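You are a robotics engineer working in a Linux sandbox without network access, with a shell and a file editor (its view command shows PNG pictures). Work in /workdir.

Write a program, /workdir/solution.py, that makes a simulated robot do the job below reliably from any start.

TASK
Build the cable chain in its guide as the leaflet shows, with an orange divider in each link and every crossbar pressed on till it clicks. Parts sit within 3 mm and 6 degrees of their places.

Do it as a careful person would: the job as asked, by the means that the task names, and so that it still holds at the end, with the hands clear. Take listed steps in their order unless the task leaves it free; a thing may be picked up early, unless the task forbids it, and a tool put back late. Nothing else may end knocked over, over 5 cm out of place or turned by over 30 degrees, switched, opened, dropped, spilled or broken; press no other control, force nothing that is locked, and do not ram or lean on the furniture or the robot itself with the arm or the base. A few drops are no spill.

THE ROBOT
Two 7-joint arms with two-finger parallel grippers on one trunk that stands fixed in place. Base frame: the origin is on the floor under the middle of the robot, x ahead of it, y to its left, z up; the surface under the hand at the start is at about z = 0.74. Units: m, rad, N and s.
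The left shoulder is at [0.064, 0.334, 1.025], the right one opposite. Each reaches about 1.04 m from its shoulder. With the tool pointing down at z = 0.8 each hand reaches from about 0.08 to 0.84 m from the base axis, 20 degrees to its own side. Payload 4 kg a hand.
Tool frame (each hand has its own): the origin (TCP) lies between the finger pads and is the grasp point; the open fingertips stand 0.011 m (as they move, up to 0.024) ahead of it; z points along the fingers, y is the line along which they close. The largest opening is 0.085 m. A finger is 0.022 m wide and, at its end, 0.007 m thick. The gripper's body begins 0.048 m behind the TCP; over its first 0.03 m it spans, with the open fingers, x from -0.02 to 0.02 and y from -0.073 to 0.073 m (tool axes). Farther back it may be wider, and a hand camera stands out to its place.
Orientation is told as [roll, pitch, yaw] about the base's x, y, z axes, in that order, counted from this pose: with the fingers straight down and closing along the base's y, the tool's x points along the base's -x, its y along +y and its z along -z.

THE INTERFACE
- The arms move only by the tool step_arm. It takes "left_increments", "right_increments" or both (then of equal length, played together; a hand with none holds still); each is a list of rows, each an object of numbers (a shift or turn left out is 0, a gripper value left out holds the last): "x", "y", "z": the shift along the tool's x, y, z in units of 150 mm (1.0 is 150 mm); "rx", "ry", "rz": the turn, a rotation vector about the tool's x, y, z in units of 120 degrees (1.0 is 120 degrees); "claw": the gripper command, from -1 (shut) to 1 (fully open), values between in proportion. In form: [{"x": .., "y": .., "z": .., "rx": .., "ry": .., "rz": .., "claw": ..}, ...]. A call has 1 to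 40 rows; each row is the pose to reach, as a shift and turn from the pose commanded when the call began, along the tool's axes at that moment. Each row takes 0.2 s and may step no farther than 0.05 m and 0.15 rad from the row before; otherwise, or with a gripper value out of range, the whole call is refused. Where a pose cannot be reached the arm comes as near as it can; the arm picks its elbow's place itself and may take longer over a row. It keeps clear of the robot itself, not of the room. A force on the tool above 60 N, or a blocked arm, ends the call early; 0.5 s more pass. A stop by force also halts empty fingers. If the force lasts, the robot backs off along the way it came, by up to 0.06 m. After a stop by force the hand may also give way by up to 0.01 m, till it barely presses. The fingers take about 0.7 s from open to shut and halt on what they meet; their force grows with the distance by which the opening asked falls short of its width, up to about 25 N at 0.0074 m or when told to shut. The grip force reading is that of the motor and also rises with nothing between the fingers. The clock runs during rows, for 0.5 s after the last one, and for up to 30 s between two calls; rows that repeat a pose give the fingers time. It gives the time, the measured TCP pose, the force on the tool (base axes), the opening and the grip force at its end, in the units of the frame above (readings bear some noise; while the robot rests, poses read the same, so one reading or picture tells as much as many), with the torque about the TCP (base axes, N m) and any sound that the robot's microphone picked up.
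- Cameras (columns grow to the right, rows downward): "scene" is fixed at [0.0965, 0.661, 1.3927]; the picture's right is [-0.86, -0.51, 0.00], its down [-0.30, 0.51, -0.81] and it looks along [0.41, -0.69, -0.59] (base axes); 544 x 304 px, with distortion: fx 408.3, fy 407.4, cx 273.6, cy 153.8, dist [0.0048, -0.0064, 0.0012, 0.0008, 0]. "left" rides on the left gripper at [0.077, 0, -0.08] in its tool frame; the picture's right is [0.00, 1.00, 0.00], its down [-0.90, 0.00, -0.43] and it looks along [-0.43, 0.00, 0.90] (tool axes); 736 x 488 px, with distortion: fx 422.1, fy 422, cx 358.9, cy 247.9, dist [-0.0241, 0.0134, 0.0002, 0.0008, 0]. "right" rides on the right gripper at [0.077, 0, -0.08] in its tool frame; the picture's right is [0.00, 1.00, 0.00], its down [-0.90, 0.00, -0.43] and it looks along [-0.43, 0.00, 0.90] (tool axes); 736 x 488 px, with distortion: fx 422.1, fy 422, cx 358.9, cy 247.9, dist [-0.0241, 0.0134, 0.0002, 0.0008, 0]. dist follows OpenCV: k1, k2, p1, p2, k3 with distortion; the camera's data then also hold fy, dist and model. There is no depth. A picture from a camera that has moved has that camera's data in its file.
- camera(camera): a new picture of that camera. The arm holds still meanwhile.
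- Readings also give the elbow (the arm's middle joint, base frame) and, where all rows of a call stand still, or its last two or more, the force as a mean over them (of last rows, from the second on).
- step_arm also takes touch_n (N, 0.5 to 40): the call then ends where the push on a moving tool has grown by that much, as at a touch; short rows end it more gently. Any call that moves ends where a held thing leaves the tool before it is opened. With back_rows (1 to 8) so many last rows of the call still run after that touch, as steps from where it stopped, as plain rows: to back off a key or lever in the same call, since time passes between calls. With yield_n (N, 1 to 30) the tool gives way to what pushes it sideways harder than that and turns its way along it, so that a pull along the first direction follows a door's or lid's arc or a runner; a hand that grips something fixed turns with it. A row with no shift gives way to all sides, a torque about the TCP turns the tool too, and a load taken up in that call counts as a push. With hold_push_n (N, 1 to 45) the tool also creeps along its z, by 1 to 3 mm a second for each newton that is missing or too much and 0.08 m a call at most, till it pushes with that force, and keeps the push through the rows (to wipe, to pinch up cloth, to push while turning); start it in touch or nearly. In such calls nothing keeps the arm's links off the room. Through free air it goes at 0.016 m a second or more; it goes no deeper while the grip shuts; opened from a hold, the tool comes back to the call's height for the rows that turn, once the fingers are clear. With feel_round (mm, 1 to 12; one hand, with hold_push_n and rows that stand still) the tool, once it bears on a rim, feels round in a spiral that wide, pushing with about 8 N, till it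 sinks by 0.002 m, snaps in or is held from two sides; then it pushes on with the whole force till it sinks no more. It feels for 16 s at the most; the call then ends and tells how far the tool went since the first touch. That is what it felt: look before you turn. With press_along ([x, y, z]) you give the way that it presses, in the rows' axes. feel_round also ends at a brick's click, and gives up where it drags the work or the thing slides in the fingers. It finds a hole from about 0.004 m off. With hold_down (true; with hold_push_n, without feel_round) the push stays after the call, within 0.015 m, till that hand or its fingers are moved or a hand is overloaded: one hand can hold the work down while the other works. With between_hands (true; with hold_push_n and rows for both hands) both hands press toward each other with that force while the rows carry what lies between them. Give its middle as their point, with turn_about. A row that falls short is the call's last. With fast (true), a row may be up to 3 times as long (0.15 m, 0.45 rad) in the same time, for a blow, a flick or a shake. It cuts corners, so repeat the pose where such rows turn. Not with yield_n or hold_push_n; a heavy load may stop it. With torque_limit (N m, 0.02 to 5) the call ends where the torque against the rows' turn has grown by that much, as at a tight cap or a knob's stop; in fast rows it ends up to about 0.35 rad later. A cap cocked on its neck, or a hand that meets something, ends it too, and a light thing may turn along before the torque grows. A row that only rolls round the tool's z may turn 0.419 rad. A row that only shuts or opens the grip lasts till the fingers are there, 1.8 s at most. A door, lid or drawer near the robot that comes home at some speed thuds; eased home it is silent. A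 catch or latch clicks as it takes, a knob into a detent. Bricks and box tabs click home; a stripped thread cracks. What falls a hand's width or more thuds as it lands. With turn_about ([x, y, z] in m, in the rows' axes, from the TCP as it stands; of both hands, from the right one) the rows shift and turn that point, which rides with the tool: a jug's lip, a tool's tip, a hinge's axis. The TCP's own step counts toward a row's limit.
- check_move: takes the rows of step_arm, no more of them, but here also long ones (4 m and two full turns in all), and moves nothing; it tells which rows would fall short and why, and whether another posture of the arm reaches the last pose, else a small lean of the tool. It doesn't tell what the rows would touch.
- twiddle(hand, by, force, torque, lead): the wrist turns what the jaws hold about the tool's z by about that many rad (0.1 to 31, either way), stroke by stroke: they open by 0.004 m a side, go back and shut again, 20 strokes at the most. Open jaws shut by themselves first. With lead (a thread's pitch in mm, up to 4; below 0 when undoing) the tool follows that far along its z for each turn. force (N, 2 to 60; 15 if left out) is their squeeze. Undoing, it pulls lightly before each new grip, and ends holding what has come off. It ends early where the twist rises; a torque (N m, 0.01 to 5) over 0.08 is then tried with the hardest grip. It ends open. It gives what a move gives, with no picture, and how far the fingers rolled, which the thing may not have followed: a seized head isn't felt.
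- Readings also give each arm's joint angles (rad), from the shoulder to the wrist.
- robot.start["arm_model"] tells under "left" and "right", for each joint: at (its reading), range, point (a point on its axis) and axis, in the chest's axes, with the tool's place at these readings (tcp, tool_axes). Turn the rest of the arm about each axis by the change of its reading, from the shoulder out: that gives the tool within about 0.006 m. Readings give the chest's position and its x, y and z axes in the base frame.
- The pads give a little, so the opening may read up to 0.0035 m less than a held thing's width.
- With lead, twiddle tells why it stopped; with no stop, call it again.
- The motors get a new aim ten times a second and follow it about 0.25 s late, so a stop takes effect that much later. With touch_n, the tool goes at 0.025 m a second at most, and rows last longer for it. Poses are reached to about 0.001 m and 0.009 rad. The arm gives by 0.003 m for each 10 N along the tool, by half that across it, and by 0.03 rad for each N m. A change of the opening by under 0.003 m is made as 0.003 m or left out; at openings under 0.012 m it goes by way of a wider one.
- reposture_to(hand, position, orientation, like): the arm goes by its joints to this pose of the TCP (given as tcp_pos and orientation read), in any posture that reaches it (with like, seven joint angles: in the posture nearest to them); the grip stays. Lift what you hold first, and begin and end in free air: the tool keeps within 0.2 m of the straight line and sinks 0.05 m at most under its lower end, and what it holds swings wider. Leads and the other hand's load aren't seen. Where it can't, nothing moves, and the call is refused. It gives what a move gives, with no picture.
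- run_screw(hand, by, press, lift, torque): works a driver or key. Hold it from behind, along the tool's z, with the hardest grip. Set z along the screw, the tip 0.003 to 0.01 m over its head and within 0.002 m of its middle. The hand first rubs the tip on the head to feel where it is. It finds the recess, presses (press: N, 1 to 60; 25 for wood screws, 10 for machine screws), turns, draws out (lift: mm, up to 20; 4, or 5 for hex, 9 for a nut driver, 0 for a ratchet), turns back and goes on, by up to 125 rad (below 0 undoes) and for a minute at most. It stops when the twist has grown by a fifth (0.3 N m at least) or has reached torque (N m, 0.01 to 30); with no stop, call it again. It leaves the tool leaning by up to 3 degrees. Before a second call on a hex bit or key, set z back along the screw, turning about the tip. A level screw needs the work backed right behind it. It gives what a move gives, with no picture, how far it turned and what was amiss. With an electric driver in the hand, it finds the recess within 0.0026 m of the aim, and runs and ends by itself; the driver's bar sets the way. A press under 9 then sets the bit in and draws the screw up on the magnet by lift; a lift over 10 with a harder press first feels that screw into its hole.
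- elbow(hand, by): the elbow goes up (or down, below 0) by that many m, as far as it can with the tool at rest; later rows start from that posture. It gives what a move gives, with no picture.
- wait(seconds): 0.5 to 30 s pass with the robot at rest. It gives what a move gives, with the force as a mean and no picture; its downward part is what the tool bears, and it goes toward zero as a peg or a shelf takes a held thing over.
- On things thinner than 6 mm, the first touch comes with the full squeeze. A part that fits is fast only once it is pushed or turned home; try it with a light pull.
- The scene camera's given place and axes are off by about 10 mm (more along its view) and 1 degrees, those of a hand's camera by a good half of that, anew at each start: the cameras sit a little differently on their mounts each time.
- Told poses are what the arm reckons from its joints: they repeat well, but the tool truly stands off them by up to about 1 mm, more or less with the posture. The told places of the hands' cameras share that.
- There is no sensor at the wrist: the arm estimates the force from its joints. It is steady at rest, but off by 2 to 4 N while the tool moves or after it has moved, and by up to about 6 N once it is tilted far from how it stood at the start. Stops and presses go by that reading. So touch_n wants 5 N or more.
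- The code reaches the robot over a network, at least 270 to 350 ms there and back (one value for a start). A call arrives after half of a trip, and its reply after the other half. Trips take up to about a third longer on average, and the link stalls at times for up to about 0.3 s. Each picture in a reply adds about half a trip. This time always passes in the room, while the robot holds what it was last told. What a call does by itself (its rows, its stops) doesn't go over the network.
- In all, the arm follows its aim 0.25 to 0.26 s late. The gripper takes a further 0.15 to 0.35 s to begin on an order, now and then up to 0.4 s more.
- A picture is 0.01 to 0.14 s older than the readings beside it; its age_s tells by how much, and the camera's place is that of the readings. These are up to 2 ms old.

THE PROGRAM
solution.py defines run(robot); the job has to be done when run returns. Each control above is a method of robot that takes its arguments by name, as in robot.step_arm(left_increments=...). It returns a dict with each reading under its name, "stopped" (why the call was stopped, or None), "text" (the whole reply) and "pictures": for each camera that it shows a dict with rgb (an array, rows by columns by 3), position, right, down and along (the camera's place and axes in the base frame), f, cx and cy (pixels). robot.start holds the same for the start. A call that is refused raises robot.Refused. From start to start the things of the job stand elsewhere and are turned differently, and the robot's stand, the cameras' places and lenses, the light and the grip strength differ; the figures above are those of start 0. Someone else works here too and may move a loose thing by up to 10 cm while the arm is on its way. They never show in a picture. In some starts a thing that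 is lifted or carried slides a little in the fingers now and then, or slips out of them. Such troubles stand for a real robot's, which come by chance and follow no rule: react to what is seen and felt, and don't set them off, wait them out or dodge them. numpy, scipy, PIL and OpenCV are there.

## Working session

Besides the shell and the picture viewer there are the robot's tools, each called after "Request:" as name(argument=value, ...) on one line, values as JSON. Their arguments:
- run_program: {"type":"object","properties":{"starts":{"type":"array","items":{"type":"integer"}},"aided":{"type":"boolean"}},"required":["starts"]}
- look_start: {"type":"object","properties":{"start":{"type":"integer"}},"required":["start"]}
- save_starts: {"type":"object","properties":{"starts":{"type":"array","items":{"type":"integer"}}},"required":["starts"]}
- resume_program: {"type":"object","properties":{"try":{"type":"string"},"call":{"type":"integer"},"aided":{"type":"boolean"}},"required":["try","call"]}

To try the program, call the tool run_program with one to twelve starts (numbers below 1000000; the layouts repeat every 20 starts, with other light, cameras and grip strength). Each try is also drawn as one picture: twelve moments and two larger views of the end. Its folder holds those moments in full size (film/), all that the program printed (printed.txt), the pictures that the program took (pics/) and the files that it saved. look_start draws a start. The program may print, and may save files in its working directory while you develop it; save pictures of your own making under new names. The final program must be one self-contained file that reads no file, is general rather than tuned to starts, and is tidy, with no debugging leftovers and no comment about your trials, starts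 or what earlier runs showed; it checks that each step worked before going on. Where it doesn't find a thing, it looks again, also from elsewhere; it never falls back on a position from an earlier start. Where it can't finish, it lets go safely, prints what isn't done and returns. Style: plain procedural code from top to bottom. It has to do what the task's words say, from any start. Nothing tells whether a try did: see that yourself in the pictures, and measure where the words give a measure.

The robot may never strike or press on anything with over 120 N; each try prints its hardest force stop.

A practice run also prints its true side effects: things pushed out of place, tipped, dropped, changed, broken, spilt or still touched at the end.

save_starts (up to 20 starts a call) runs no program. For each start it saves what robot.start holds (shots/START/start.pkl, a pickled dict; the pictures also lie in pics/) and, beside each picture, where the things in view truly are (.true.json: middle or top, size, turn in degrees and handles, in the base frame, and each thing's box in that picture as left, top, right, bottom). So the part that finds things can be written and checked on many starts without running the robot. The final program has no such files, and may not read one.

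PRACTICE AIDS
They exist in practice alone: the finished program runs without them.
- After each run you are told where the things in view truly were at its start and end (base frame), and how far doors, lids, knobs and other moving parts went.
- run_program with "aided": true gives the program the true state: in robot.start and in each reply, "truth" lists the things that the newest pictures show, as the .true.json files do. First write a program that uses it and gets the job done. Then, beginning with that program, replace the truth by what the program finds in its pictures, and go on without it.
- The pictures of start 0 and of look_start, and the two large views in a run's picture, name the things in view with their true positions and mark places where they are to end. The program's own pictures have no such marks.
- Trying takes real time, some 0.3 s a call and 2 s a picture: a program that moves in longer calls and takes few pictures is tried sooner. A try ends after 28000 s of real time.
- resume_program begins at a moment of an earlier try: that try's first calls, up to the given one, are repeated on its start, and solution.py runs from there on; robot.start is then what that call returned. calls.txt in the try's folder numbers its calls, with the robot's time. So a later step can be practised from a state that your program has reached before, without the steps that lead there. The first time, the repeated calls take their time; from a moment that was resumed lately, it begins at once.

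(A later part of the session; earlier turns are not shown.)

```bash
cd /workdir && cat src/f_plan.py
```

```text
# ---------------------------------------------------------------- planning

HOME = {"left": tool_at(0.50, 0.32, 1.10, 2.6), "right": tool_at(0.50, -0.30, 1.10, 2.6)}
PARK = {"left": tool_at(0.42, 0.42, 1.10, 2.6), "right": tool_at(0.38, -0.31, 1.10, 2.6)}
POSTURE = {"left": [0, 0.3, 0, 1.3, 0, 1.5, 0.5], "right": [0.3, 0.32, 0.35, 1.33, -0.1, 1.53, -0.5]}
SWIVELS = {"left": (0, 0.4, -0.4), "right": (0, -0.35, -0.7, 0.3)}
ARM_ROOM = np.array([0.09, 0.09, 0.09, 0.09, 0.08, 0.075, 0.07, 0.07, 0.055, 0.05, 0, 0])
REACH = 0.722
HOVER = 0.065
LIFT = 0.055

# kind: how far the fingertips go past the point of a pinch and how far they stay above the part's foot, and the
# pinches: the axis to close along, the point midway between the two faces, their distance (all in mm)
GRIPS = {"link": (11, 13, [(1, (-4, 0, 24), 58), (1, (-14, 0, 24), 58)]),
         "end bracket": (11, 13, [(1, (-8, 0, 24), 58)]),
         "divider": (10, 12, [(1, (0, 0, 22), 4)]),
         "crossbar": (4.5, 4.5, [(1, (0, 0, 12), 58)])}
# further pinches, good only for moving a part about or turning it
PINCHES = {"link": [(1, (-4, 0, 10), 58), (2, (0, -26, 17), 34), (2, (0, 26, 17), 34)]
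           + [(1, (0, y, z), 6.5) for y in (-25.75, 25.75) for z in (24, 10)],
           "end bracket": [(1, (-8, 0, 10), 58), (2, (-8, -22, 17), 34), (2, (-8, 22, 17), 34),
                           (0, (-1.5, 0, 24), 5), (2, (22, -20, 1.5), 3), (2, (22, 20, 1.5), 3)],
           "divider": [(0, (0, 0, z), 20) for z in (20, 14.5, 9)] + [(2, (x, 0, 14.5), 29) for x in (0, -5, 5)]
           + [(1, (0, 0, 7), 4)],
           "crossbar": [(0, (0, y, 12), 18) for y in (0, -18, 18)] + [(1, (x, 0, 12), 58) for x in (-5, 5)]}
CLOSING = [frame(turn=(0, 0, np.pi / 2)), np.eye(4), frame(turn=(np.pi / 2, 0, 0))]


def off_foot(part, pose, point, tips):
    """The tool pose (in the part's frame) drawn up along the pads till the fingertips clear the part's foot."""
    floor, tool = foot(part["shape"], part["pose"]), part["pose"] @ pose
    margin = np.clip(place(part["pose"], point)[2] - floor - 0.006, 0.0007, GRIPS[part["kind"]][1] / 1000)
    up = tool[2, :3] * [1, 0, 1]
    return pose @ frame(up / (up @ up) * max(floor + margin - place(tool, tips)[:, 2].min(), 0))


def grasps(part, goal, way):
    """Ways to hold a part till it is at the goal; if the way is "askew", off square to its faces."""
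    depth, _, pinches = GRIPS[part["kind"]]
    pinches = pinches + ([] if way == "build" else PINCHES[part["kind"]])
    slants = list(product(np.arange(-3, 4) * 0.23, (0, -0.2, 0.2))) if way == "askew" else [(0, 0)]
    skin, ends, found = part["shape"]["skin"], (part, dict(part, pose=goal)), []
    for (rank, (axis, point, width)), flip, angle in product(enumerate(pinches), (0, np.pi), range(48)):
        point, width = np.array(point) / 1000, width / 1000
        square = CLOSING[axis] @ tool_at(0, 0, 0, flip, angle * np.pi / 24)
        if (max(np.pi - tilt_of(end["pose"] @ square) for end in ends) > (0.8 if way == "build" else 1.06)
                or way == "askew" and width > 0.03):
            continue
        up = part["pose"][2, :3]
        for skew, roll in slants:
            span = width / np.cos(skew) + 0.022 * np.tan(abs(skew)) + 0.01 * abs(roll)
            opening = max(span + 0.01, 0.02)
            tips = np.vstack([gripper_boxes(w)[:2, CORNERS].reshape(-1, 3) for w in (width, opening)])
            pose = (frame(point, skew * up) @ frame(turn=roll * np.cross(square[:3, 1], up)) @ square
                    @ frame((0, 0, depth / 1000 - tip_ahead(width))))
            for end in ends:
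                pose = off_foot(end, pose, point, tips)
            cost = sum(1.5 * (np.pi - tilt_of(T)) ** 2 + 0.2 * max(-T[2, 0], 0) for T in (part["pose"] @ pose, goal @ pose))
            if all(gaps(gripper_boxes(w), pose, skin).min() > 0 for w in (span + 0.001, opening)):
                found.append({"pose": pose, "width": width, "span": span, "opening": opening,
                              "cost": cost + 0.1 * min(rank, 3) + 2 * abs(skew) + 4 * abs(roll)})
    return found


def skeleton(points, tool):
    """Points along the arm, from the shoulder to the TCP."""
    knots = np.array([points[1], points[3], points[5], tool[:3, 3]])
    share = np.array([0.25, 0.5, 0.75, 1])[:, None]
    return np.vstack([a + (b - a) * share for a, b in zip(knots, knots[1:])])


def gaps(boxes, pose, cloud):
    """For each box in the pose's frame, its distance to the nearest of the points."""
    local = place(inv(pose), cloud)
    local = local[(np.abs(local) < 0.21).all(1)][:, None]
    outside = np.maximum(boxes[:, 0::2] - local, local - boxes[:, 1::2]).clip(0)
    return np.sqrt((outside ** 2).sum(-1).min(0, initial=1.0))


def surroundings(cell, hand, but=None):
    """What a hand has to keep clear of: the things on the table, the leaflet, the wall, the other arm."""
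    clouds = {"low": [np.zeros((1, 3))], "leaflet": [np.zeros((1, 3))]}
    for item in cell["things"]:
        if item is not but:
            clouds["leaflet" if item["kind"] == "leaflet" else "low"].append(
                place(item["pose"], item["shape"]["skin"]))
    room = {name: np.vstack(parts) for name, parts in clouds.items()}
    other = HANDS[1 - HANDS.index(hand)]
    tool, _, points = forward(cell["arms"][other], cell["parked"][other])
    room.update(arm=cell["arms"][hand], tree=cKDTree(room["leaflet"]), other=skeleton(points, tool),
                plan=cKDTree(room["low"][:, :2]), top=max(room["low"][:, 2].max(), TABLE), edge=cell["edge"],
                wall=cell["wall"], guide=next((t["pose"][0, 3] for t in cell["things"]), 0.6))
    return room


def hand_clear(room, tool, opening, held=None, fingers=True):
    """Whether the gripper, and what it holds (shape, pose in the tool frame), touch nothing at this pose."""
    boxes = gripper_boxes(opening)
    corners = place(tool, boxes[:, CORNERS])
    need = np.array([0.002] * 4 + [0.004] * 2 + [0.008] * 3)
    if (corners[..., 1].min() < room["wall"] + 0.003 or (corners[..., 2].min(1) < TABLE + need - 0.0015).any()
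            or gaps(boxes, tool, room["leaflet"]).min() < 0.011):
        return False
    if held:
        bounds = np.c_[held[0]["low"], held[0]["high"]].reshape(1, 6)
        if (place(tool @ held[1], bounds[0, CORNERS])[:, 1].min() < room["wall"] + 0.004
                or gaps(bounds, tool @ held[1], room["leaflet"])[0] < 0.008
                or foot(held[0], tool @ held[1]) < room["top"] + 0.002):
            return False
    low = corners[..., 2].min(1) < room["top"] + need
    low[:4] &= fingers
    return not low.any() or (gaps(boxes[low], tool, room["low"]) > need[low]).all()


def follow(room, joints, poses, opening, held=None, fingers=True):
    """The joint angles after these poses, or None if the arm cannot follow them or would touch something."""
    arm = room["arm"]
    for tool in poses:
        joints = solve_joints(arm, joints, tool)
        if joints is None or joints[3] < 0.3 or abs(joints[5]) < 0.25:
            return None
        if (joints < arm["range"][:, 0] + 0.08).any() or (joints > arm["range"][:, 1] - 0.08).any():
            return None
        bones = skeleton(forward(arm, joints)[2], tool)
        if ((bones[:, 1] - ARM_ROOM < room["wall"]).any() or (room["tree"].query(bones)[0] < ARM_ROOM).any()
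                or norm(bones[:, None] - room["other"], axis=-1).min() < 0.17
                or not hand_clear(room, tool, opening, held, fingers)):
            return None
    return joints


def exposure(room, poses, held):
    """How much of a carry leads over other things, the chain or the table's edge, where a fall does harm."""
    spots = np.array([(tool @ held[1])[:2, 3] for tool in poses])
    near = np.clip((held[0]["radius"] + 0.03 - room["plan"].query(spots)[0]) / 0.03, 0, 1)
    chain = np.clip((0.07 - np.abs(spots[:, 0] - room["guide"])) / 0.03, 0, 1) * near
    return (0.15 + near + 2 * chain + 5 * (spots[:, 0] < room["edge"] + 0.07)).sum()


def route(room, joints, start, end, opening, held=None):
    """Free poses from start to end, straight or by way of the open table, and the joints there."""
    def moved(T, x, y, z):
        return frame((x, y, z) - T[:3, 3]) @ T

    (x0, y0, z0), (x1, y1, z1) = start[:3, 3], end[:3, 3]
    x, z = min(room["guide"] - 0.03, 0.55), (z0 + z1) / 2
    ways = [[]]
    for y in np.clip([y1, y0, (y0 + y1) / 2], -0.25, 0.25):
        middle = [moved(start, x, y, z), moved(end, x, y, z)]
        ways += [middle, [moved(start, min(x, x0), y0, z0)] + middle + [moved(end, min(x, x1), y1, z1)]]
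    if held:
        lane = min(x1, room["guide"] - 0.095)
        exits = [(x0 + 0.07 * np.cos(a), y0 + 0.07 * np.sin(a)) for a in np.arange(8) * np.pi / 4]
        ways += [[moved(start, *spot, z0), moved(end, lane, y1, z1)]
                 for spot in exits + [(lane, y0), (lane, y1), (lane, max(y0, -0.2)), (lane, min(y0, 0.2))]]
    paths = []
    for way, long_way in product(ways, (False, True)):
        knots = [start] + way + [end]
        paths.append([T for k in range(len(knots) - 1)
                      for T in swing(knots[k], knots[k + 1], long_way and k == len(way) // 2)])
    for poses in sorted(paths, key=lambda path: exposure(room, path, held)) if held else paths:
        reached = follow(room, joints, poses, opening, held)
        if reached is not None:
            return poses, reached
    return None, None


def stretch(arm, tool):
    """Distance from the shoulder to the wrist for a tool pose."""
    return norm(place(tool @ inv(arm["tool"]), arm["points"][5]) - arm["points"][1])


def hover_over(tool):
    return tool @ frame((0, 0, HOVER / tool[2, 2]))


def approaches(cell, room, hand, pick, lifted, opening):
    """The postures in which the arm can take hold and lift, each with the route there and the joints after it."""
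    found, hover = [], hover_over(pick)
    if all(hand_clear(room, tool, opening) for tool in between(hover, pick, 0.01, 1)[::-1]):
        for posture in cell["postures"][hand]:
            poses, joints = route(room, posture, HOME[hand], hover, opening)
            joints = follow(room, joints, swing(hover, pick) + swing(pick, lifted), opening) if poses else None
            found += [] if joints is None else [(posture, poses, joints)]
    return found


def delivery(room, joints, step):
    """The route on which the lifted part can be carried, if the arm can also put it down and leave."""
    grasp, put = step["grasp"], step["goal"] @ step["grasp"]["pose"]
    building = step["way"] == "build"
    leave = step["above"] if building else hover_over(put)
    if hand_clear(room, put, grasp["opening"], fingers=not building):
        held = (step["part"]["shape"], inv(grasp["pose"]))
        carry, joints = route(room, joints, step["lifted"], step["above"], grasp["width"], held)
        if carry:
            down = swing(step["above"], put) + swing(put, leave)
            joints = follow(room, joints, down, grasp["opening"], fingers=not building)
        if joints is not None and route(room, joints, leave, PARK[step["hand"]], grasp["opening"])[0]:
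            return carry
    return None


def plan(cell, part, goals, way):
    """The easiest way to bring a part to one of the goals, played through on the arm model, or None."""
    rooms = {hand: surroundings(cell, hand, but=part) for hand in HANDS}
    level = max(TABLE + LIFT, rooms["left"]["top"] + 0.012) + 0.02 * (tilt_of(part["pose"]) > 0.5)
    rises = [level - foot(part["shape"], T) for T in (part["pose"], goals[0])]
    options = []
    for (hand, room), grasp in product(rooms.items(), grasps(part, goals[0], way)):
        pick = part["pose"] @ grasp["pose"]
        far = max(stretch(room["arm"], T) for T in (pick, raised(pick, rises[0]), hover_over(pick)))
        failures = sum(np.less(apart(pick, tool), (0.01, 0.3)).all() for tool in cell["failed"])
        for goal in goals if far < REACH else []:
            put = goal @ grasp["pose"]
            farthest = max(far, stretch(room["arm"], put), stretch(room["arm"], raised(put, rises[1])))
            cost = grasp["cost"] + 12 * max(farthest - 0.67, 0) + farthest + 0.02 * apart(pick, put)[1]
            if farthest < REACH:
                options.append((cost + 0.3 * failures, {
                    "hand": hand, "part": part, "grasp": grasp, "goal": goal, "way": way,
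                    "lifted": raised(pick, rises[0]), "above": raised(put, rises[1])}))
    ways, tries = {}, 0
    for _, step in sorted(options, key=lambda option: option[0]):
        hand, grasp = step["hand"], step["grasp"]
        if (hand, id(grasp)) not in ways:
            ways[hand, id(grasp)] = approaches(cell, rooms[hand], hand, part["pose"] @ grasp["pose"],
                                               step["lifted"], grasp["opening"])
        for posture, approach, joints in ways[hand, id(grasp)]:
            carry, tries = delivery(rooms[hand], joints, step), tries + 1
            if carry:
                return dict(step, posture=posture, approach=approach, carry=carry)
        if tries > 600:
            break
    return None


def astray(part):
    """Whether a loose part does anything but stand upright on the table or in the rack."""
    return tilt_of(part["pose"]) > 0.1 or part["pose"][2, 3] > TABLE + 0.002 and "rack" not in part


def turns(part):
    """Ways to have a part turned when it is let go, first those from which it settles most nearly upright."""
    shape, pose, tilt = part["shape"], part["pose"], tilt_of(part["pose"])
    axes = [np.cross(pose[:3, 2], (0, 0, 1))] if tilt < 2.6 else [s * pose[:3, k] for k in (1, 0) for s in (1, -1)]
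    rated = []
    for axis, angle in product(axes, [tilt, *np.radians(np.arange(120, 30, -10))] if tilt > 0.01 else []):
        turned, less = (frame(turn=a * axis / norm(axis)) @ pose for a in (angle, angle - 0.15))
        rest = settled(shape, turned)
        left, fall = tilt_of(rest), apart(rest, turned)[1]
        sure = fall < 0.06 or abs(tilt_of(settled(shape, less)) - left) < 0.2
        if angle <= tilt and sure and left < max(tilt - 0.7, 0.1):
            rated.append((left + 0.5 * fall, turned))
    return [turned for _, turned in sorted(rated, key=lambda pair: pair[0])]


def free_spots(cell, part, turned):
    """Poses on the open table, within easy reach of both hands, in which the part could be set down."""
    room = surroundings(cell, "left", but=part)
    spots = np.array(list(product(np.arange(cell["edge"] + 0.07, room["guide"], 0.02), np.arange(-0.3, 0.3, 0.02))))
    free = room["plan"].query(spots)[0] - part["shape"]["radius"]
    cost = np.abs(spots - (0.46, 0)) @ (1, 0.5) + 4 * (0.05 - free).clip(0)
    chosen = []
    for spot in spots[free > 0.012][np.argsort(cost[free > 0.012])]:
        if len(chosen) < 2 and all(norm(spot - other) > 0.07 for other in chosen):
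            chosen.append(spot)
    return [on_table(part["shape"], flat(0, 0, 0, yaw) @ turned, *spot)
            for spot in chosen for yaw in np.arange(8) * np.pi / 4]


def plan_step(cell, kind, goals):
    """What to do next: set right a part that has fallen, build one in, or move one to where it can be taken."""
    def misses(part):
        return sum(norm(tool[:3, 3] - middle_of(part)) < 0.04 for tool in cell["failed"]) // 2

    loose = sorted((item for item in cell["things"] if item["kind"] in GRIPS and not item["built"]),
                   key=lambda item: -item["pose"][1, 3])
    fallen = [part for part in loose if astray(part)]
    ready = [part for part in loose if part["kind"] == kind and not astray(part)]
    jobs = [*product(fallen, ("turn", "move", "askew")), *[(part, way) for way in ("build", "move", "askew") for part in ready]]
    for part, way in sorted(jobs, key=lambda job: misses(job[0])):
        for turned in turns(part) if way == "turn" else [settled(part["shape"], part["pose"])]:
            places = goals if way == "build" else free_spots(cell, part, turned)
            step = plan(cell, part, places, way) if places else None
            if step:
                return step
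    return None


def slot_pose(guide, kind, number):
    """Where a part belongs; links, dividers and crossbars are numbered from 1 at the fixed bracket."""
    x, z = {"link": (56 * number - 28, 4), "end bracket": (302, 4),
            "divider": (56 * number, 8), "crossbar": (56 * number, 29)}[kind]
    return guide @ frame((x / 1000, 0, z / 1000))


def new_cell(start):
    """All that the program knows; things[0] is the guide."""
    cell = {"reply": start, "things": [], "links": [], "held": None, "failed": [], "clicks": 0, "wall": -0.47,
            "edge": 0.2, "mounts": {}, "arms": {hand: read_arm(start, hand) for hand in HANDS}, "postures": {},
            "parked": {}}
    cell["aim"] = {hand: measured(cell, hand) for hand in HANDS}
    for hand, arm in cell["arms"].items():
        joints = solve_joints(arm, np.array(POSTURE[hand]), HOME[hand])
        cell["postures"][hand] = [swivelled(arm, joints, by) for by in SWIVELS[hand]]
        for tool in swing(HOME[hand], PARK[hand]):
            joints = solve_joints(arm, joints, tool)
        cell["parked"][hand] = joints
    return cell
```

```bash
cd /workdir && cat src/g_work.py; cat lib.py t4.py
```

```text
# ---------------------------------------------------------------- looking round

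# places high over the table to take pictures from: x, y, yaw and lean in degrees
LOOKOUTS = {"left": [(0.54, 0.28, 270, 0), (0.56, 0.08, 270, 0), (0.54, -0.02, 90, 0), (0.46, 0.02, 5, 0),
                     (0.60, 0.0, 0, 28), (0.54, 0.18, 70, 0)],
            "right": [(0.50, -0.30, 149, 0), (0.42, -0.30, 25, 0), (0.62, -0.30, 25, 0), (0.58, -0.26, 90, 0),
                      (0.60, -0.30, 270, 0)]}
NEEDED = {"link": 5, "end bracket": 1, "divider": 5, "crossbar": 5}


def way_to(cell, hand, goal, width, held=None):
    """A free route to the goal, rising first if there is none from here, or None."""
    room = surroundings(cell, hand, but=cell["held"])
    for rise in (0, 0.02, 0.05, 0.1):
        start = raised(cell["aim"][hand], rise)
        rising, joints = swing(cell["aim"][hand], start), joints_of(cell, hand)
        for tool in rising:
            joints = None if joints is None else solve_joints(room["arm"], joints, tool)
        poses = None if joints is None else route(room, joints, start, goal, width, held)[0]
        if poses:
            return rising + poses
    return None


def go_to(cell, hand, goal, opening=None, held=None):
    poses = way_to(cell, hand, goal, opening or reading(cell, hand, "opening"), held)
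    if poses is None:
        raise Trouble(f"the {hand} arm has no free way")
    travel(cell, hand, poses, opening)


def take_picture(cell, hand):
    return cell["robot"].camera(camera=hand)["pictures"][hand]


def look(cell, hand):
    return make_view(take_picture(cell, hand), reading(cell, hand, "opening"), cell["mounts"][hand])


def look_round(cell, shift):
    """Pictures of the whole table from both hands; the first ones also tell where the cameras sit."""
    views = []
    for hand in HANDS:
        set_posture(cell, hand, HOME[hand], cell["postures"][hand][0])
        pictures = []
        for x, y, yaw, lean in LOOKOUTS[hand]:
            go_to(cell, hand, tool_at(x - shift, y, 1.08 - shift, *np.radians([yaw, lean])), WIDEST)
            pictures.append(take_picture(cell, hand))
        go_to(cell, hand, PARK[hand])
        if hand not in cell["mounts"]:
            cell["mounts"][hand] = true_mount([make_view(picture, WIDEST, MOUNT) for picture in pictures])
        views += [make_view(picture, WIDEST, cell["mounts"][hand]) for picture in pictures]
    return views


def look_closely(cell, item):
    """Pictures of a thing from close by and from four sides, as far as an arm gets there."""
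    x, y, z = middle_of(item)
    hand, views = "left" if y > 0 else "right", []
    cell["things"].append(item)
    set_posture(cell, hand, HOME[hand], cell["postures"][hand][0])
    for side in np.arange(4) * np.pi / 2:
        for rise, lean, turn in product((0, 0.04), (0, 0.35, -0.35), (0, 0.5, -0.5)):
            goal = raised(hover_over(tool_at(x, y, z, side + turn, lean)), rise)
            near = stretch(cell["arms"][hand], goal) < REACH and hand_clear(surroundings(cell, hand), goal, WIDEST)
            poses = way_to(cell, hand, goal, WIDEST) if near else None
            if poses:
                travel(cell, hand, poses, WIDEST)
                views.append(look(cell, hand))
                break
    go_to(cell, hand, PARK[hand])
    cell["things"].pop()
    return views


def of_kind(things, kind):
    return [item for item in things if item["kind"] == kind]


def missing(cell):
    counts = dict(NEEDED, guide=1, leaflet=1)
    return [kind for kind, count in counts.items() for _ in range(count - len(of_kind(cell["things"], kind)))]


def racked_dividers(views, rack, others):
    """The dividers that stand in the rack's slots."""
    locate(views, rack, rack["pose"] @ pose_grid((1, 0.012, 0.001)), ON_TABLE, others, 0.7)
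    found = []
    for k in range(-2, 3):
        item = dict(thing("divider", rack["pose"] @ frame((0, 0.042 * k, 0.008))), rack=rack)
        search([in_orange(view) for view in views], item, [(0, 0.012, 0.001)], 1, [rack])
        found += [item] * int(looks_right(views, item, [rack]))
    return found


def take_stock(cell, views):
    """Finds what stands upright on the table or in the rack. Parts that have moved are left to the hunt."""
    maps, earlier = edge_maps(views), cell["things"]
    cell["edge"], cell["wall"] = table_bounds(views)
    known = [item for item in earlier if item["built"]] or find(views, maps, "guide", 1, [], cell["edge"])
    if known:
        known[0]["built"] = True
        known += of_kind(earlier, "leaflet") or find(views, maps, "leaflet", 1, known, known[0]["pose"][0, 3] + 0.1)
        for rack in find(views, maps, "rack", 1, known, cell["edge"]):
            known += [rack] + racked_dividers(views, rack, known)
        for kind in ("link", "end bracket", "crossbar"):
            places = [middle_of(item) for item in of_kind(earlier, kind) if not astray(item)]
            count = NEEDED[kind] - len(of_kind(known, kind))
            known += [item for item in (find(views, maps, kind, count, known, cell["edge"]) if count else [])
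                      if not earlier or any(norm(middle_of(item) - other) < 0.005 for other in places)]
    cell["things"] = known


def hunt(cell, views, kind):
    """Looks for a missing part wherever its colour shows, then from close by, and notes it if it is there."""
    known = list(cell["things"])
    views = [with_evidence(view, kind, known) for view in views]
    rated = [pose_anyhow(views, kind, spot, known) for spot in likely_spots(views, kind, cell["edge"], cell["wall"])]
    for score, item in sorted(rated, key=lambda pair: -pair[0])[:2]:
        close = [with_evidence(view, kind, known) for view in look_closely(cell, item)] if score > 0.15 else []
        if len(close) > 1:
            score, item = pose_anyhow(close, kind, middle_of(item), known)
        if score > 0.35:
            if kind == "divider":
                chamfer_up(close or views, item, known)
            cell["things"].append(item)
            return


def survey(cell):
    """Learns where everything is, looking again from other places while something is missing."""
    for shift in (0, 0.04, 0.08):
        views = look_round(cell, shift)
        take_stock(cell, views)
        if not {"guide", "leaflet"} & set(missing(cell)):
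            for kind in missing(cell):
                hunt(cell, views, kind)
        if not missing(cell):
            return
        print("not found:", ", ".join(missing(cell)))
    if {"guide", "leaflet"} & set(missing(cell)):
        raise Trouble("the guide or the leaflet is not to be seen")


def forget(cell, part):
    """Leaves it to the next survey to tell where the part is."""
    cell["things"] = [item for item in cell["things"] if item is not part]


# ---------------------------------------------------------------- picking

def spot(cell, view, part):
    """Corrects a standing part's pose from a close picture, a divider's by its rack's; tells whether it is there."""
    item = part.get("rack", part)
    if not astray(item) and item["kind"] != "divider":
        trial = thing(item["kind"], item["pose"])
        poses = item["pose"] @ pose_grid((0, 0.008, 0.001), (1, 0.008, 0.001), (5, 0.06, 0.03))
        if locate([view], trial, poses, ON_TABLE, [other for other in cell["things"] if other is not item]) < 0.3:
            return False
        correction = trial["pose"] @ inv(item["pose"])
        for other in cell["things"]:
            if other is item or other.get("rack") is item:
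                other["pose"] = correction @ other["pose"]
    return looks_right([view], part, cell["things"])


def grip(cell, hand, opening):
    send(cell, hand, [cell["aim"][hand]], opening)


def holds(cell, step):
    opening, grasp = reading(cell, step["hand"], "opening"), step["grasp"]
    return max(grasp["width"] - 0.003, 0.0015) < opening < grasp["span"] + 0.003


def feel_to(cell, hand, goal, force, step=0.004):
    """Goes straight to the goal or till it touches; gives how far above the goal the tool stays."""
    send(cell, hand, between(cell["aim"][hand], goal, step, 0.05)[:40], touch_n=force)
    return measured(cell, hand)[2, 3] - goal[2, 3]


def ease_off(cell, hand, goal):
    """Moves straight to the goal, slowly at first."""
    poses = between(cell["aim"][hand], goal, 0.006, 0.1)
    travel(cell, hand, poses[:2] + between(poses[:2][-1], goal, 0.02, 0.1))


def pick(cell, step):
    """Goes to the part, looks at it closely, grips and lifts it."""
    hand, part, grasp = step["hand"], step["part"], step["grasp"]
    set_posture(cell, hand, HOME[hand], step["posture"])
    travel(cell, hand, step["approach"], grasp["opening"])
    if not spot(cell, look(cell, hand), part):
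        raise Trouble(f"the {part['kind']} is no longer where it was")
    tool = part["pose"] @ grasp["pose"]
    travel(cell, hand, swing(cell["aim"][hand], hover_over(tool)))
    if feel_to(cell, hand, tool, 8) > 0.002:
        raise Trouble(f"the fingers met something on the way down to the {part['kind']}")
    grip(cell, hand, 0)
    if not holds(cell, step):
        raise Trouble(f"the {part['kind']} is not in the fingers")
    cell["held"] = part
    ease_off(cell, hand, at_height(tool, step["lifted"][2, 3]))


def set_down(cell, step, pose):
    """Lowers the held part till it touches down at the pose, lets go and draws the fingers back."""
    hand, tool = step["hand"], pose @ step["grasp"]["pose"]
    feel_to(cell, hand, raised(tool, -0.003), 7)
    grip(cell, hand, step["grasp"]["opening"])
    cell["held"] = None
    ease_off(cell, hand, hover_over(cell["aim"][hand]))


def in_hand(cell, step, view):
    """The held part as the picture shows it; it may have slid or turned between the pads."""
    kind = step["part"]["kind"]
    held = thing("divider ends" if kind == "divider" else kind, view["tool"] @ inv(step["grasp"]["pose"]))
    views = [view] + [in_orange(view)] * (kind == "divider")
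    pads = view["tool"] @ frame((0, 0, tip_ahead(step["grasp"]["width"]) - 0.008))
    poses = pads @ pose_grid((0, 0.008, 0.001), (2, 0.008, 0.001), (4, 0.28, 0.035)) @ inv(pads) @ held["pose"]
    slack = [0.002, 0.001, 0.0005, 0.004, 0.015, 0.004]
    if not holds(cell, step) or locate(views, held, poses, slack, axes=pads) < 0.2:
        raise Trouble(f"the {kind} has slipped")
    return held


# ---------------------------------------------------------------- building in

# kind: how far short of its seat it may stay when let go, the opening to let go with,
# and the offsets (along, across; in mm) to try in turn
ACROSS = [(0, a) for a in (0, -0.5, 0.5, 0, -1, 1, -0.3, 0.3, -0.7, 0.7, -1.4, 1.4)]
ROUND = [(0, 0), (1.3, 0), (-1.3, 0), (0, 0.9), (0, -0.9), (2.6, 0), (-2.6, 0), *product((1.5, -1.5), (0.9, -0.9))]
SEATING = {"link": (0.0025, 0.068, ACROSS), "end bracket": (0.0025, 0.068, ACROSS),
           "divider": (0.0025, 0.014, ROUND), "crossbar": (0.006, 0.068, ACROSS[:3])}


def seat_seen(cell, view, kind, number, held):
    """Where a part belongs as this picture shows it, told by the pins that it goes on or between."""
    guide = cell["things"][0]
    joint = {"link": number - 1, "end bracket": 5}.get(kind, number)
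    taker = cell["links"][joint - 1] if joint else guide
    others = [held] + [item for item in cell["things"] if item["built"] and item is not taker]
    seen = thing(taker["kind"], taker["pose"])
    poses = seen["pose"] @ pose_grid((0, 0.005, 0.0007), (1, 0.004, 0.0007))
    if locate([view], seen, poses, [0.003, 0.003, 0.002, 0.002, 0.002, 0.01], others, 1.5) < 0.25:
        raise Trouble("the chain is not to be seen")
    pins = place(guide["pose"], np.array([0.056 * joint, 0, 0.03]))
    return frame(place(seen["pose"] @ inv(taker["pose"]), pins) - pins) @ slot_pose(guide["pose"], kind, number)


def install(cell, step, number):
    """Lines the held part up over its seat, lowers it in and lets go; gives the pose in which it was left."""
    hand, kind = step["hand"], step["part"]["kind"]
    view = look(cell, hand)
    held = in_hand(cell, step, view)
    turned = inv(slot_pose(cell["things"][0]["pose"], kind, number)) @ step["goal"]
    seat = seat_seen(cell, view, kind, number, held)
    allowed, opening, offsets = SEATING[kind]
    for along, across in offsets:
        tool = seat @ frame((along / 1000, across / 1000, 0)) @ turned @ inv(held["pose"]) @ view["tool"]
        height = min(cell["aim"][hand][2, 3] + 0.006, view["tool"][2, 3])
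        clear = at_height(cell["aim"][hand], height)
        travel(cell, hand, [clear] + swing(clear, at_height(tool, height)))
        short = feel_to(cell, hand, raised(tool, -0.002), 8) - 0.002
        if offsets is ACROSS and allowed < short < 0.02:
            # the pins are in the mouths of the slots and take a firmer push
            short = feel_to(cell, hand, raised(tool, -0.002), 20) - 0.002
        if not holds(cell, step):
            raise Trouble(f"the {kind} has slipped")
        if short < allowed:
            grip(cell, hand, opening)
            cell["held"] = None
            ease_off(cell, hand, at_height(cell["aim"][hand], view["tool"][2, 3]))
            return seat @ turned
    raise Trouble(f"the {kind} does not go in")


def check_seated(cell, hand, kind, seat):
    """Looks whether a part that was let go sits in its place."""
    grip(cell, hand, WIDEST)
    view, seen = look(cell, hand), thing(kind, seat)
    others = [item for item in cell["things"] if item["built"]]
    poses = seat @ pose_grid((0, 0.003, 0.0007), (1, 0.003, 0.0007))
    score = locate([view], seen, poses, [0.003, 0.003, 0.002, 0.03, 0.03, 0.03], others, 1.5)
    if score < 0.25 or not in_place(seen["pose"], seat):
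        raise Trouble(f"the {kind} does not sit right")


def in_place(pose, seat):
    return np.less(apart(pose, seat), (0.004, 0.1)).all()


def press_home(cell, hand, seat):
    """Presses on the middle of a crossbar with the shut fingertips till it clicks."""
    grip(cell, hand, 0)
    above = cell["aim"][hand]
    down = -above[2, :3]
    tip = np.array([np.clip(down[0] / 0.1, -1, 1) * 0.0065, 0, tip_ahead(0) - 0.0045]) + 0.0045 * down
    tool = frame(place(seat, np.array([0, 0, 0.014])) - place(above, tip)) @ above
    travel(cell, hand, swing(above, raised(tool, 0.012)))
    for force in (22, 30, 40, 40):
        if not cell["clicks"]:
            feel_to(cell, hand, raised(tool, -0.03), force, 0.002)
            travel(cell, hand, between(cell["aim"][hand], raised(tool, 0.012), 0.015, 1))
    travel(cell, hand, swing(cell["aim"][hand], above))
    if not cell["clicks"]:
        raise Trouble("the crossbar does not click")


def carry_out(cell, step, number):
    """Takes the part and builds it in, or sets it down elsewhere."""
    hand, part = step["hand"], step["part"]
    pick(cell, step)
    travel(cell, hand, step["carry"])
    if step["way"] == "build":
        cell["clicks"] = 0
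        seat = install(cell, step, number)
        if part["kind"] == "crossbar":
            press_home(cell, hand, seat)
        else:
            check_seated(cell, hand, part["kind"], seat)
        part["built"] = True
    else:
        set_down(cell, step, step["goal"])
    part["pose"] = step["goal"]
    part.pop("rack", None)
    go_to(cell, hand, PARK[hand])


def back_out(cell, step):
    """Puts a part that is still held back where it came from, and takes the hand out of the way."""
    hand, part, grasp = step["hand"], step["part"], step["grasp"]
    for attempt in range(3):
        try:
            if cell["held"] and holds(cell, step) and attempt < 2:
                ease_off(cell, hand, at_height(cell["aim"][hand], step["above"][2, 3]))
                go_to(cell, hand, step["lifted"], held=(part["shape"], inv(grasp["pose"])))
                set_down(cell, step, part["pose"])
            grip(cell, hand, max(grasp["opening"], reading(cell, hand, "opening")))
            cell["held"] = None
            ease_off(cell, hand, hover_over(cell["aim"][hand]))
            return go_to(cell, hand, PARK[hand])
        except Trouble as trouble:
            print(trouble)
    raise Trouble(f"the {hand} hand cannot be taken out of the way")


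def build_in(cell, kind, number):
    """Puts one part in its place, first setting right whatever has fallen."""
    goal = slot_pose(cell["things"][0]["pose"], kind, number)
    goals = [goal] + [goal @ flat(0, 0, 0, np.pi)] * (kind in ("divider", "crossbar"))
    for _ in range(14):
        step = plan_step(cell, kind, goals)
        if step is None:
            raise Trouble(f"no {kind} can be reached")
        part = step["part"]
        sure = step["way"] == "build" or step["way"] == "move" and not astray(part)
        try:
            carry_out(cell, step, number)
        except Trouble as trouble:
            print(f"{kind} {number}: {trouble}")
            cell["failed"].append(part["pose"] @ step["grasp"]["pose"])
            back_out(cell, step)
            sure = False
        if not sure and not part["built"]:
            forget(cell, part)
            survey(cell)
        for item in of_kind(cell["things"], kind):
            if any(in_place(item["pose"], seat) for seat in goals) and (item["built"] or kind != "crossbar"):
                item["built"] = True
                cell["links"] += [item] * (kind == "link")
                return
    raise Trouble(f"{kind} {number} could not be built in")


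def run(robot):
    cell = dict(new_cell(robot.start), robot=robot)
    to_do = [(kind, number) for kind, count in NEEDED.items() for number in range(1, count + 1)]
    try:
        for hand, y in (("right", -0.3), ("left", 0.22)):
            start = cell["aim"][hand]
            travel(cell, hand, swing(start, frame((0.5, y, 1.1) - start[:3, 3]) @ start))
            set_posture(cell, hand, HOME[hand], cell["postures"][hand][0])
            go_to(cell, hand, PARK[hand])
        survey(cell)
        while to_do:
            build_in(cell, *to_do[0])
            to_do.pop(0)
        print("The chain is built.")
    except Trouble as trouble:
        print(f"Stopped: {trouble}.")
        print("Not done:", ", ".join(f"{kind} {number}" for kind, number in to_do))
import glob,pickle,time,json,sys
exec(''.join(open(f).read() for f in sorted(glob.glob('/workdir/src/[a-y]*.py'))))
from PIL import Image
np.set_printoptions(precision=3,suppress=True,linewidth=200)
STARTS=[1,17,20,22,23,25,27,30,34,35,36,39]
def survey_data(s):
    return pickle.load(open(glob.glob(f'/workdir/runs/00[89]_start{s}/survey.pkl')[0],'rb'))
def survey_views(s):
    import os
    D=survey_data(s); f=f'/workdir/v/mount{s}.pkl'
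    if not os.path.exists(f): pickle.dump({h:true_mount([make_view(v['pic'],0.085,MOUNT) for v in D if v['hand']==h]) for h in HANDS},open(f,'wb'))
    m=pickle.load(open(f,'rb'))
    return [make_view(v['pic'],0.085,m[v['hand']]) for v in D]
def truth_of(s):
    T={}
    L=[t for c in ('scene','left','right') for t in json.load(open(f'/workdir/shots/{s%20}/pics/000_{c}.true.json'))['things']]
    try: L+=[t for v in survey_data(s) for t in v['truth']]
    except Exception: pass
    N={'chain link':'link','end bracket':'end bracket','crossbar':'crossbar','divider rest':'rack','divider':'divider','chain leaflet':'leaflet'}
    for t in L:
        if t['name'] in N: T[(N[t['name']],tuple(np.round(t['centre'][:2],2)))]=t
    out=[]
    for k,t in T.items():
        P=flat(t['centre'][0],t['centre'][1],0.748 if k[0]=='divider' else 0.74,np.radians(t['yaw']))
        if k[0]=='leaflet': P=P@frame((0,-0.0965,0))
        if not any(o['kind']==k[0] and apart(o['pose'],P)[0]<0.005 for o in out): out.append(thing(k[0],P))
    return out
def draw(view,items,crop=None,sc=1,others=None,col=(255,255,0),size=None):
    im=(255*np.clip(view['colour']*[0.35,0.5,0.38],0,1)**0.8).astype(np.uint8)
    pts=[project(view,it['pose'],*outline(view,it,items if others is None else others))[0] for it in items]
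    if crop is None: crop=(0,0,im.shape[1],im.shape[0])
    if isinstance(crop,int):
        A=np.vstack(pts); crop=(max(0,int(A[:,0].min())-crop),max(0,int(A[:,1].min())-crop),int(A[:,0].max())+crop,int(A[:,1].max())+crop)
    im=im[crop[1]:crop[3],crop[0]:crop[2]]
    if size: sc=size/max(im.shape[:2])
    im=cv2.resize(im,None,fx=sc,fy=sc,interpolation=cv2.INTER_CUBIC)
    for uv in pts:
        for u,v in (uv-crop[:2]+0.5)*sc-0.5: cv2.circle(im,(int(round(u*16)),int(round(v*16))),12,col,-1,cv2.LINE_AA,4)
    return im[::-1,::-1]
def sheet(ims,cols,out='/workdir/v/a.png'):
    w=max(i.shape[1] for i in ims);h=max(i.shape[0] for i in ims)
    W=np.zeros((h*((len(ims)+cols-1)//cols),w*cols,3),np.uint8)
    for k,i in enumerate(ims): W[(k//cols)*h:(k//cols)*h+i.shape[0],(k%cols)*w:(k%cols)*w+i.shape[1]]=i if i.ndim==3 else i[...,None]
    Image.fromarray(W).save(out)
def load_log(run,start=""):
    return {d['n']:d for d in pickle.load(open(glob.glob(f'/workdir/runs/{run:03d}_*{start}/log.pkl')[0],'rb'))}
def view_of(d,L=None):
    m=d['mount']
    if m is None: m=next(e['mount'] for e in L.values() if e['hand']==d['hand'] and e['mount'] is not None)
    return make_view(d['pic'],d['opening'],m)
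def things_of(d):
    return [dict(thing(k,P),built=b) for k,P,b in d['things']]
def show(d,crop=None,sc=1,L=None,size=None,world=False):
    v=view_of(d,L); its=[thing(n[1],n[2]) for n in d['notes'] if n[0]!='seat']
    if world: its+=things_of(d)
    return draw(v,its,crop,sc,size=size)
from lib import *
def world(run,st,n=12):
    L=load_log(run,st); cell=new_cell(pickle.load(open(f'shots/{st%20}/start.pkl','rb')))
    cell['things']=things_of(L[n]); cell['edge'],cell['wall']=table_bounds([view_of(L[k],L) for k in range(1,12)])
    return cell
def describe(p):
    g=p['grasp']; a,b=p['part']['pose']@g['pose'],p['goal']@g['pose']
    f=lambda T:f'{np.degrees(np.arcsin(-T[2,0])):.0f}'+(f'r{np.degrees(np.arcsin(T[2,1])):.0f}' if abs(T[2,1])>0.05 else '')
    return p['hand'][0].upper()+f(a)+('' if (p['way']=='build') else f"(>{f(b)} w{g['width']*1000:.0f} {p['way']} c{g['cost']:.1f} t{np.degrees(tilt_of(p['goal'])):.0f})")
def play(cell,tag,kinds=NEEDED):
    out='';t0=time.time()
    for t in cell['things']:
        if t['kind']=='divider' and abs(t['pose'][2,3]-0.748)<0.001: t['rack']=1
    for kind,n in [(a,k+1) for a,c in NEEDED.items() for k in range(c)]:
        G=slot_pose(cell['things'][0]['pose'],kind,n); goals=[G]+([G@flat(0,0,0,np.pi)] if kind in('divider','crossbar') else [])
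        if kind not in kinds:
            next(t for t in cell['things'] if t['kind']==kind and not t['built']).update(pose=G,built=True); continue
        for tr in range(5):
            p=plan_step(cell,kind,goals)
            if not p: out+=f' {kind[0]}{n}:NONE{[t["pose"][:2,3].round(2).tolist() for t in cell["things"] if t["kind"]==kind and not t["built"]]}'; break
            out+=f' {p["part"]["kind"][0]}{n}:'+describe(p)
            part=p['part']; part['pose']=p['goal']; part['built']=(p['way']=='build')
            if (p['way']=='build'): break
            part['pose']=on_table(part['shape'],settled(part['shape'],part['pose']),*middle_of(part)[:2])
    print(tag,f'{time.time()-t0:.0f}s',out,flush=True)
if __name__=='__main__':
  W=pickle.load(open('worlds.pkl','rb'))
  for s in map(int,sys.argv[1:]):
    if s>=1000: cell=world(15,s)
    else:
        cell=new_cell(pickle.load(open(f'shots/{s%20}/start.pkl','rb')))
        cell['things']=[thing(k,P) for k,P in W[s][0]]; cell['edge'],cell['wall']=W[s][1]
        rack=cell['things'][2]['pose']; cell['things']+=[thing('divider',rack@frame((0,0.042*k,0.008))) for k in range(-2,3)]
    play(cell,s)
```

```bash
cd /workdir && grep -v "anyhow" runs/017_start53/full.txt | cut -c1-170 | awk 'BEGIN{p=0} {print}' | grep -n -B14 -A6 "does not go in" | head -90
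```

```text
49-  #25 held [-1.03 -0.21 -2.05 -0.41  3.25 -0.05] 0.51 0.058
50-   seat [-1.44 -0.66  0.47 -0.   -0.    0.  ]
51-   feel 8 short 33.9 off [ 1.01 -0.76] F [1.9, 0.3, 0.1] stop 
52-   feel 8 short 35.2 off [ 1.01 -0.36] F [1.8, -0.1, 2.7] stop 
53-   feel 8 short 35.4 off [ 0.51 -0.56] F [-1.2, -0.3, 1.1] stop 
54-   feel 8 short 35.5 off [0.51 0.34] F [1.3, 1.2, 1.4] stop 
55-   feel 8 short 35.7 off [0.01 0.54] F [0.8, 2.4, 1.5] stop 
56-   feel 8 short 35.6 off [-0.19 -0.56] F [0.8, 2.1, 0.9] stop 
57-   feel 8 short 35.4 off [-0.29 -0.36] F [1.0, 0.5, 1.3] stop 
58-   feel 8 short 35.6 off [0.51 0.24] F [1.6, 0.5, 1.3] stop 
59-   feel 8 short 35.6 off [ 0.11 -0.76] F [1.3, 1.5, 1.7] stop 
60-   feel 8 short 35.5 off [-0.29  0.04] F [1.0, 0.9, 1.1] stop 
61-   feel 8 short 35.2 off [ 0.11 -0.36] F [0.8, 1.4, 2.0] stop 
62-   feel 8 short 35.5 off [-0.89 -0.17] F [1.2, 0.1, 1.9] stop 
63:link 5: the link does not go in
64-   feel 7 short 6.9 off [-0.84 -0.41] F [0.3, -0.8, -0.8] stop 
65-stock ends at 36 missing ['link'] wall -0.485
66-== t480 link at [ 0.4  -0.21] right lean 0 build
67-  #41 spot True [ 0.23 -0.27  0.  ] 0.57
68-   feel 8 short -0.8 off [0.13 0.42] F [0.8, 1.3, -1.2]  
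69-link 5: TEST DROP at row 0/16 [ 0.46 -0.16]
--
100-   feel 8 short -0.3 off [0.2  0.47] F [0.5, 0.9, 1.4]  
101-  #83 held [  1.39  -0.08   2.39  -0.01 -15.01  -0.  ] 0.7 0.004
102-   seat [-0.73 -0.73  0.5  -0.   -0.    0.  ]
103-   feel 8 short 22.9 off [0.23 0.34] F [0.7, 1.3, 0.4] stop 
104-   feel 8 short 23.3 off [0.23 0.24] F [-0.4, 2.4, 2.0] stop 
105-   feel 8 short 22.6 off [0.33 0.04] F [-0.9, 1.7, 0.8] stop 
106-   feel 8 short 22.8 off [0.03 0.24] F [0.6, 0.2, 1.7] stop 
107-   feel 8 short 22.6 off [0.93 0.74] F [0.5, 2.3, 2.4] stop 
108-   feel 8 short 23.2 off [0.23 0.84] F [0.3, 2.6, 0.3] stop 
109-   feel 8 short 21.7 off [0.83 0.14] F [-0.5, 0.1, 0.1] stop 
110-   feel 8 short 22.7 off [-0.27  0.54] F [0.6, 0.8, 0.6] stop 
111-   feel 8 short 22.7 off [0.93 0.54] F [2.9, 2.8, 0.6] stop 
112-   feel 8 short 21.8 off [0.63 0.44] F [-0.1, 1.3, 0.5] stop 
113-   feel 8 short 21.7 off [0.63 0.84] F [-0.3, 1.6, 0.4] stop 
114:divider 2: the divider does not go in
115-   feel 7 short 16.5 off [-0.1  -0.03] F [-0.8, 0.7, 1.9] stop 
116-stock ends at 94 missing [] wall -0.485
117-== t1058 divider at [ 0.62 -0.28] right lean 0 build
118-  #95 spot True [-0.09 -0.08  0.06] 0.62
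119-   feel 8 short -0.1 off [-0.29 -0.11] F [-0.1, 0.9, -0.2]  
120-divider 2: TEST DROP at row 2/14 [ 0.51 -0.24]
```

```bash
cd /workdir && grep -E "^(==|stock|[a-zA-Z])" runs/017_start49/full.txt | cut -c1-170 | head -50; echo; grep -E "^(==|stock|[a-zA-Z])" runs/017_start53/full.txt | cut -c1-170 | head -50
```

```text
stock ends at 11 missing [] wall -0.485
== t83 link at [0.45 0.24] left lean 0 build
link 1: TEST DROP at row 1/7 [0.52 0.19]
stock ends at 23 missing ['link'] wall -0.485
== t240 link at [0.49 0.22] left lean 0 build
== t301 link at [0.49 0.08] left lean 0 build
== t358 link at [ 0.46 -0.01] left lean 0 build
== t400 link at [ 0.4 -0.1] right lean -0 build
== t437 link at [ 0.47 -0.2 ] right lean -0 build
== t474 end bracket at [0.7  0.33] left lean -7 build
end bracket 1: TEST DROP at row 32/41 [ 0.51 -0.09]
stock ends at 54 missing ['end bracket'] wall -0.485
== t632 end bracket at [ 0.51 -0.06] right lean 0 build
== t681 divider at [ 0.63 -0.27] right lean -8 build
divider 1: the right arm was stopped: stopped in row 5 (right hand): the held thing left the tool; the commanded pose is now the measured one
stock ends at 73 missing [] wall -0.485
== t766 divider at [ 0.63 -0.27] right lean 8 build
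== t810 divider at [ 0.59 -0.27] right lean -0 build
== t849 divider at [ 0.55 -0.27] right lean -0 build
divider 3: TEST DROP at row 1/10 [ 0.5  -0.18]
stock ends at 91 missing ['divider'] wall -0.485
== t982 divider at [ 0.51 -0.13] right lean -1 move w4 tilt 91>90 lean>-0 to [ 0.44 -0.09]
stock ends at 107 missing ['divider'] wall -0.485
== t1126 divider at [ 0.46 -0.07] right lean -0 move w20 tilt 90>90 lean>-0 to [ 0.46 -0.07]
stock ends at 123 missing ['divider'] wall -0.485
== t1268 divider at [ 0.46 -0.07] right lean -0 move w20 tilt 90>90 lean>-0 to [ 0.46 -0.07]
stock ends at 139 missing ['divider'] wall -0.485
== t1410 divider at [ 0.46 -0.07] right lean 0 move w20 tilt 90>90 lean>-0 to [ 0.46 -0.07]
stock ends at 155 missing ['divider'] wall -0.485
== t1555 divider at [ 0.46 -0.07] right lean -0 move w20 tilt 90>90 lean>-0 to [ 0.46 -0.07]
stock ends at 171 missing ['divider'] wall -0.485
== t1700 divider at [ 0.46 -0.07] right lean 0 move w20 tilt 90>90 lean>-0 to [ 0.46 -0.07]
stock ends at 187 missing ['divider'] wall -0.485
== t1842 divider at [ 0.46 -0.07] right lean 0 move w20 tilt 90>90 lean>-0 to [ 0.46 -0.07]
stock ends at 203 missing ['divider'] wall -0.485
== t1985 divider at [ 0.46 -0.07] right lean 0 move w20 tilt 90>90 lean>-0 to [ 0.46 -0.07]
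stock ends at 219 missing ['divider'] wall -0.485
== t2128 divider at [ 0.46 -0.07] right lean -0 move w20 tilt 90>90 lean>-0 to [ 0.46 -0.07]
stock ends at 235 missing ['divider'] wall -0.485
== t2273 divider at [ 0.44 -0.09] right lean -0 move w20 tilt 90>90 lean>-0 to [ 0.44 -0.09]
stock ends at 251 missing ['divider'] wall -0.485
== t2417 divider at [ 0.46 -0.07] right lean -0 move w20 tilt 90>90 lean>-0 to [ 0.46 -0.07]
stock ends at 267 missing ['divider'] wall -0.485
== t2562 divider at [ 0.46 -0.07] right lean 0 move w20 tilt 90>90 lean>-0 to [ 0.46 -0.07]
stock ends at 283 missing ['divider'] wall -0.485
== t2705 divider at [ 0.46 -0.07] right lean 0 move w20 tilt 90>90 lean>-0 to [ 0.46 -0.07]
stock ends at 299 missing ['divider'] wall -0.485
Stopped: divider 3 could not be built in.
Not done: divider 3, divider 4, divider 5, crossbar 1, crossbar 2, crossbar 3, crossbar 4, crossbar 5

stock ends at 11 missing [] wall -0.485
== t83 link at [0.41 0.17] left lean -0 build
== t172 link at [0.52 0.11] left lean 0 build
== t210 link at [ 0.41 -0.01] left lean 0 build
== t247 link at [ 0.43 -0.12] right lean -0 build
== t288 link at [ 0.4  -0.21] right lean 0 build
link 5: the link does not go in
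stock ends at 36 missing ['link'] wall -0.485
== t480 link at [ 0.4  -0.21] right lean 0 build
link 5: TEST DROP at row 0/16 [ 0.46 -0.16]
stock ends at 52 missing ['link'] wall -0.485
== t644 link at [ 0.46 -0.16] right lean -0 build
== t695 end bracket at [0.48 0.28] left lean -15 build
end bracket 1: TEST DROP at row 6/15 [0.47 0.  ]
stock ends at 71 missing ['end bracket'] wall -0.485
== t836 end bracket at [0.45 0.11] right lean 0 build
== t883 divider at [ 0.67 -0.28] right lean -8 build
== t920 divider at [ 0.62 -0.28] right lean -0 build
divider 2: the divider does not go in
stock ends at 94 missing [] wall -0.485
== t1058 divider at [ 0.62 -0.28] right lean 0 build
divider 2: TEST DROP at row 2/14 [ 0.51 -0.24]
stock ends at 106 missing ['divider'] wall -0.485
== t1186 divider at [ 0.56 -0.34] right lean 22 move w29 tilt 90>90 lean>-31 to [ 0.46 -0.01]
stock ends at 122 missing ['divider'] wall -0.485
== t1334 divider at [ 0.46 -0.01] left lean -0 move w20 tilt 90>90 lean>-0 to [ 0.46 -0.01]
stock ends at 138 missing ['divider'] wall -0.485
== t1475 divider at [ 0.46 -0.01] left lean -0 move w20 tilt 90>90 lean>-0 to [ 0.46 -0.01]
stock ends at 154 missing ['divider'] wall -0.485
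== t1619 divider at [ 0.46 -0.01] left lean -0 move w20 tilt 90>90 lean>-0 to [ 0.46 -0.01]
stock ends at 170 missing ['divider'] wall -0.485
== t1761 divider at [ 0.46 -0.01] left lean -0 move w20 tilt 90>90 lean>-0 to [ 0.46 -0.01]
stock ends at 186 missing ['divider'] wall -0.485
== t1902 divider at [ 0.46 -0.01] left lean -0 move w20 tilt 90>90 lean>-0 to [ 0.46 -0.01]
stock ends at 202 missing ['divider'] wall -0.485
== t2043 divider at [0.47 0.01] right lean -0 move w20 tilt 90>90 lean>0 to [ 0.47 -0.07]
stock ends at 218 missing ['divider'] wall -0.485
== t2189 divider at [ 0.46 -0.09] right lean -0 move w20 tilt 90>90 lean>0 to [ 0.46 -0.09]
stock ends at 234 missing ['divider'] wall -0.485
== t2331 divider at [ 0.46 -0.09] right lean 0 move w20 tilt 90>90 lean>-0 to [ 0.46 -0.09]
stock ends at 250 missing ['divider'] wall -0.485
== t2474 divider at [ 0.46 -0.09] right lean -0 move w20 tilt 90>90 lean>-0 to [ 0.46 -0.09]
stock ends at 266 missing ['divider'] wall -0.485
== t2616 divider at [ 0.46 -0.09] right lean -0 move w20 tilt 90>90 lean>-0 to [ 0.46 -0.09]
stock ends at 282 missing ['divider'] wall -0.485
== t2757 divider at [ 0.46 -0.09] right lean 0 move w20 tilt 90>90 lean>-0 to [ 0.46 -0.09]
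stock ends at 298 missing ['divider'] wall -0.485
Stopped: divider 2 could not be built in.
Not done: divider 2, divider 3, divider 4, divider 5, crossbar 1, crossbar 2, crossbar 3, crossbar 4, crossbar 5
```

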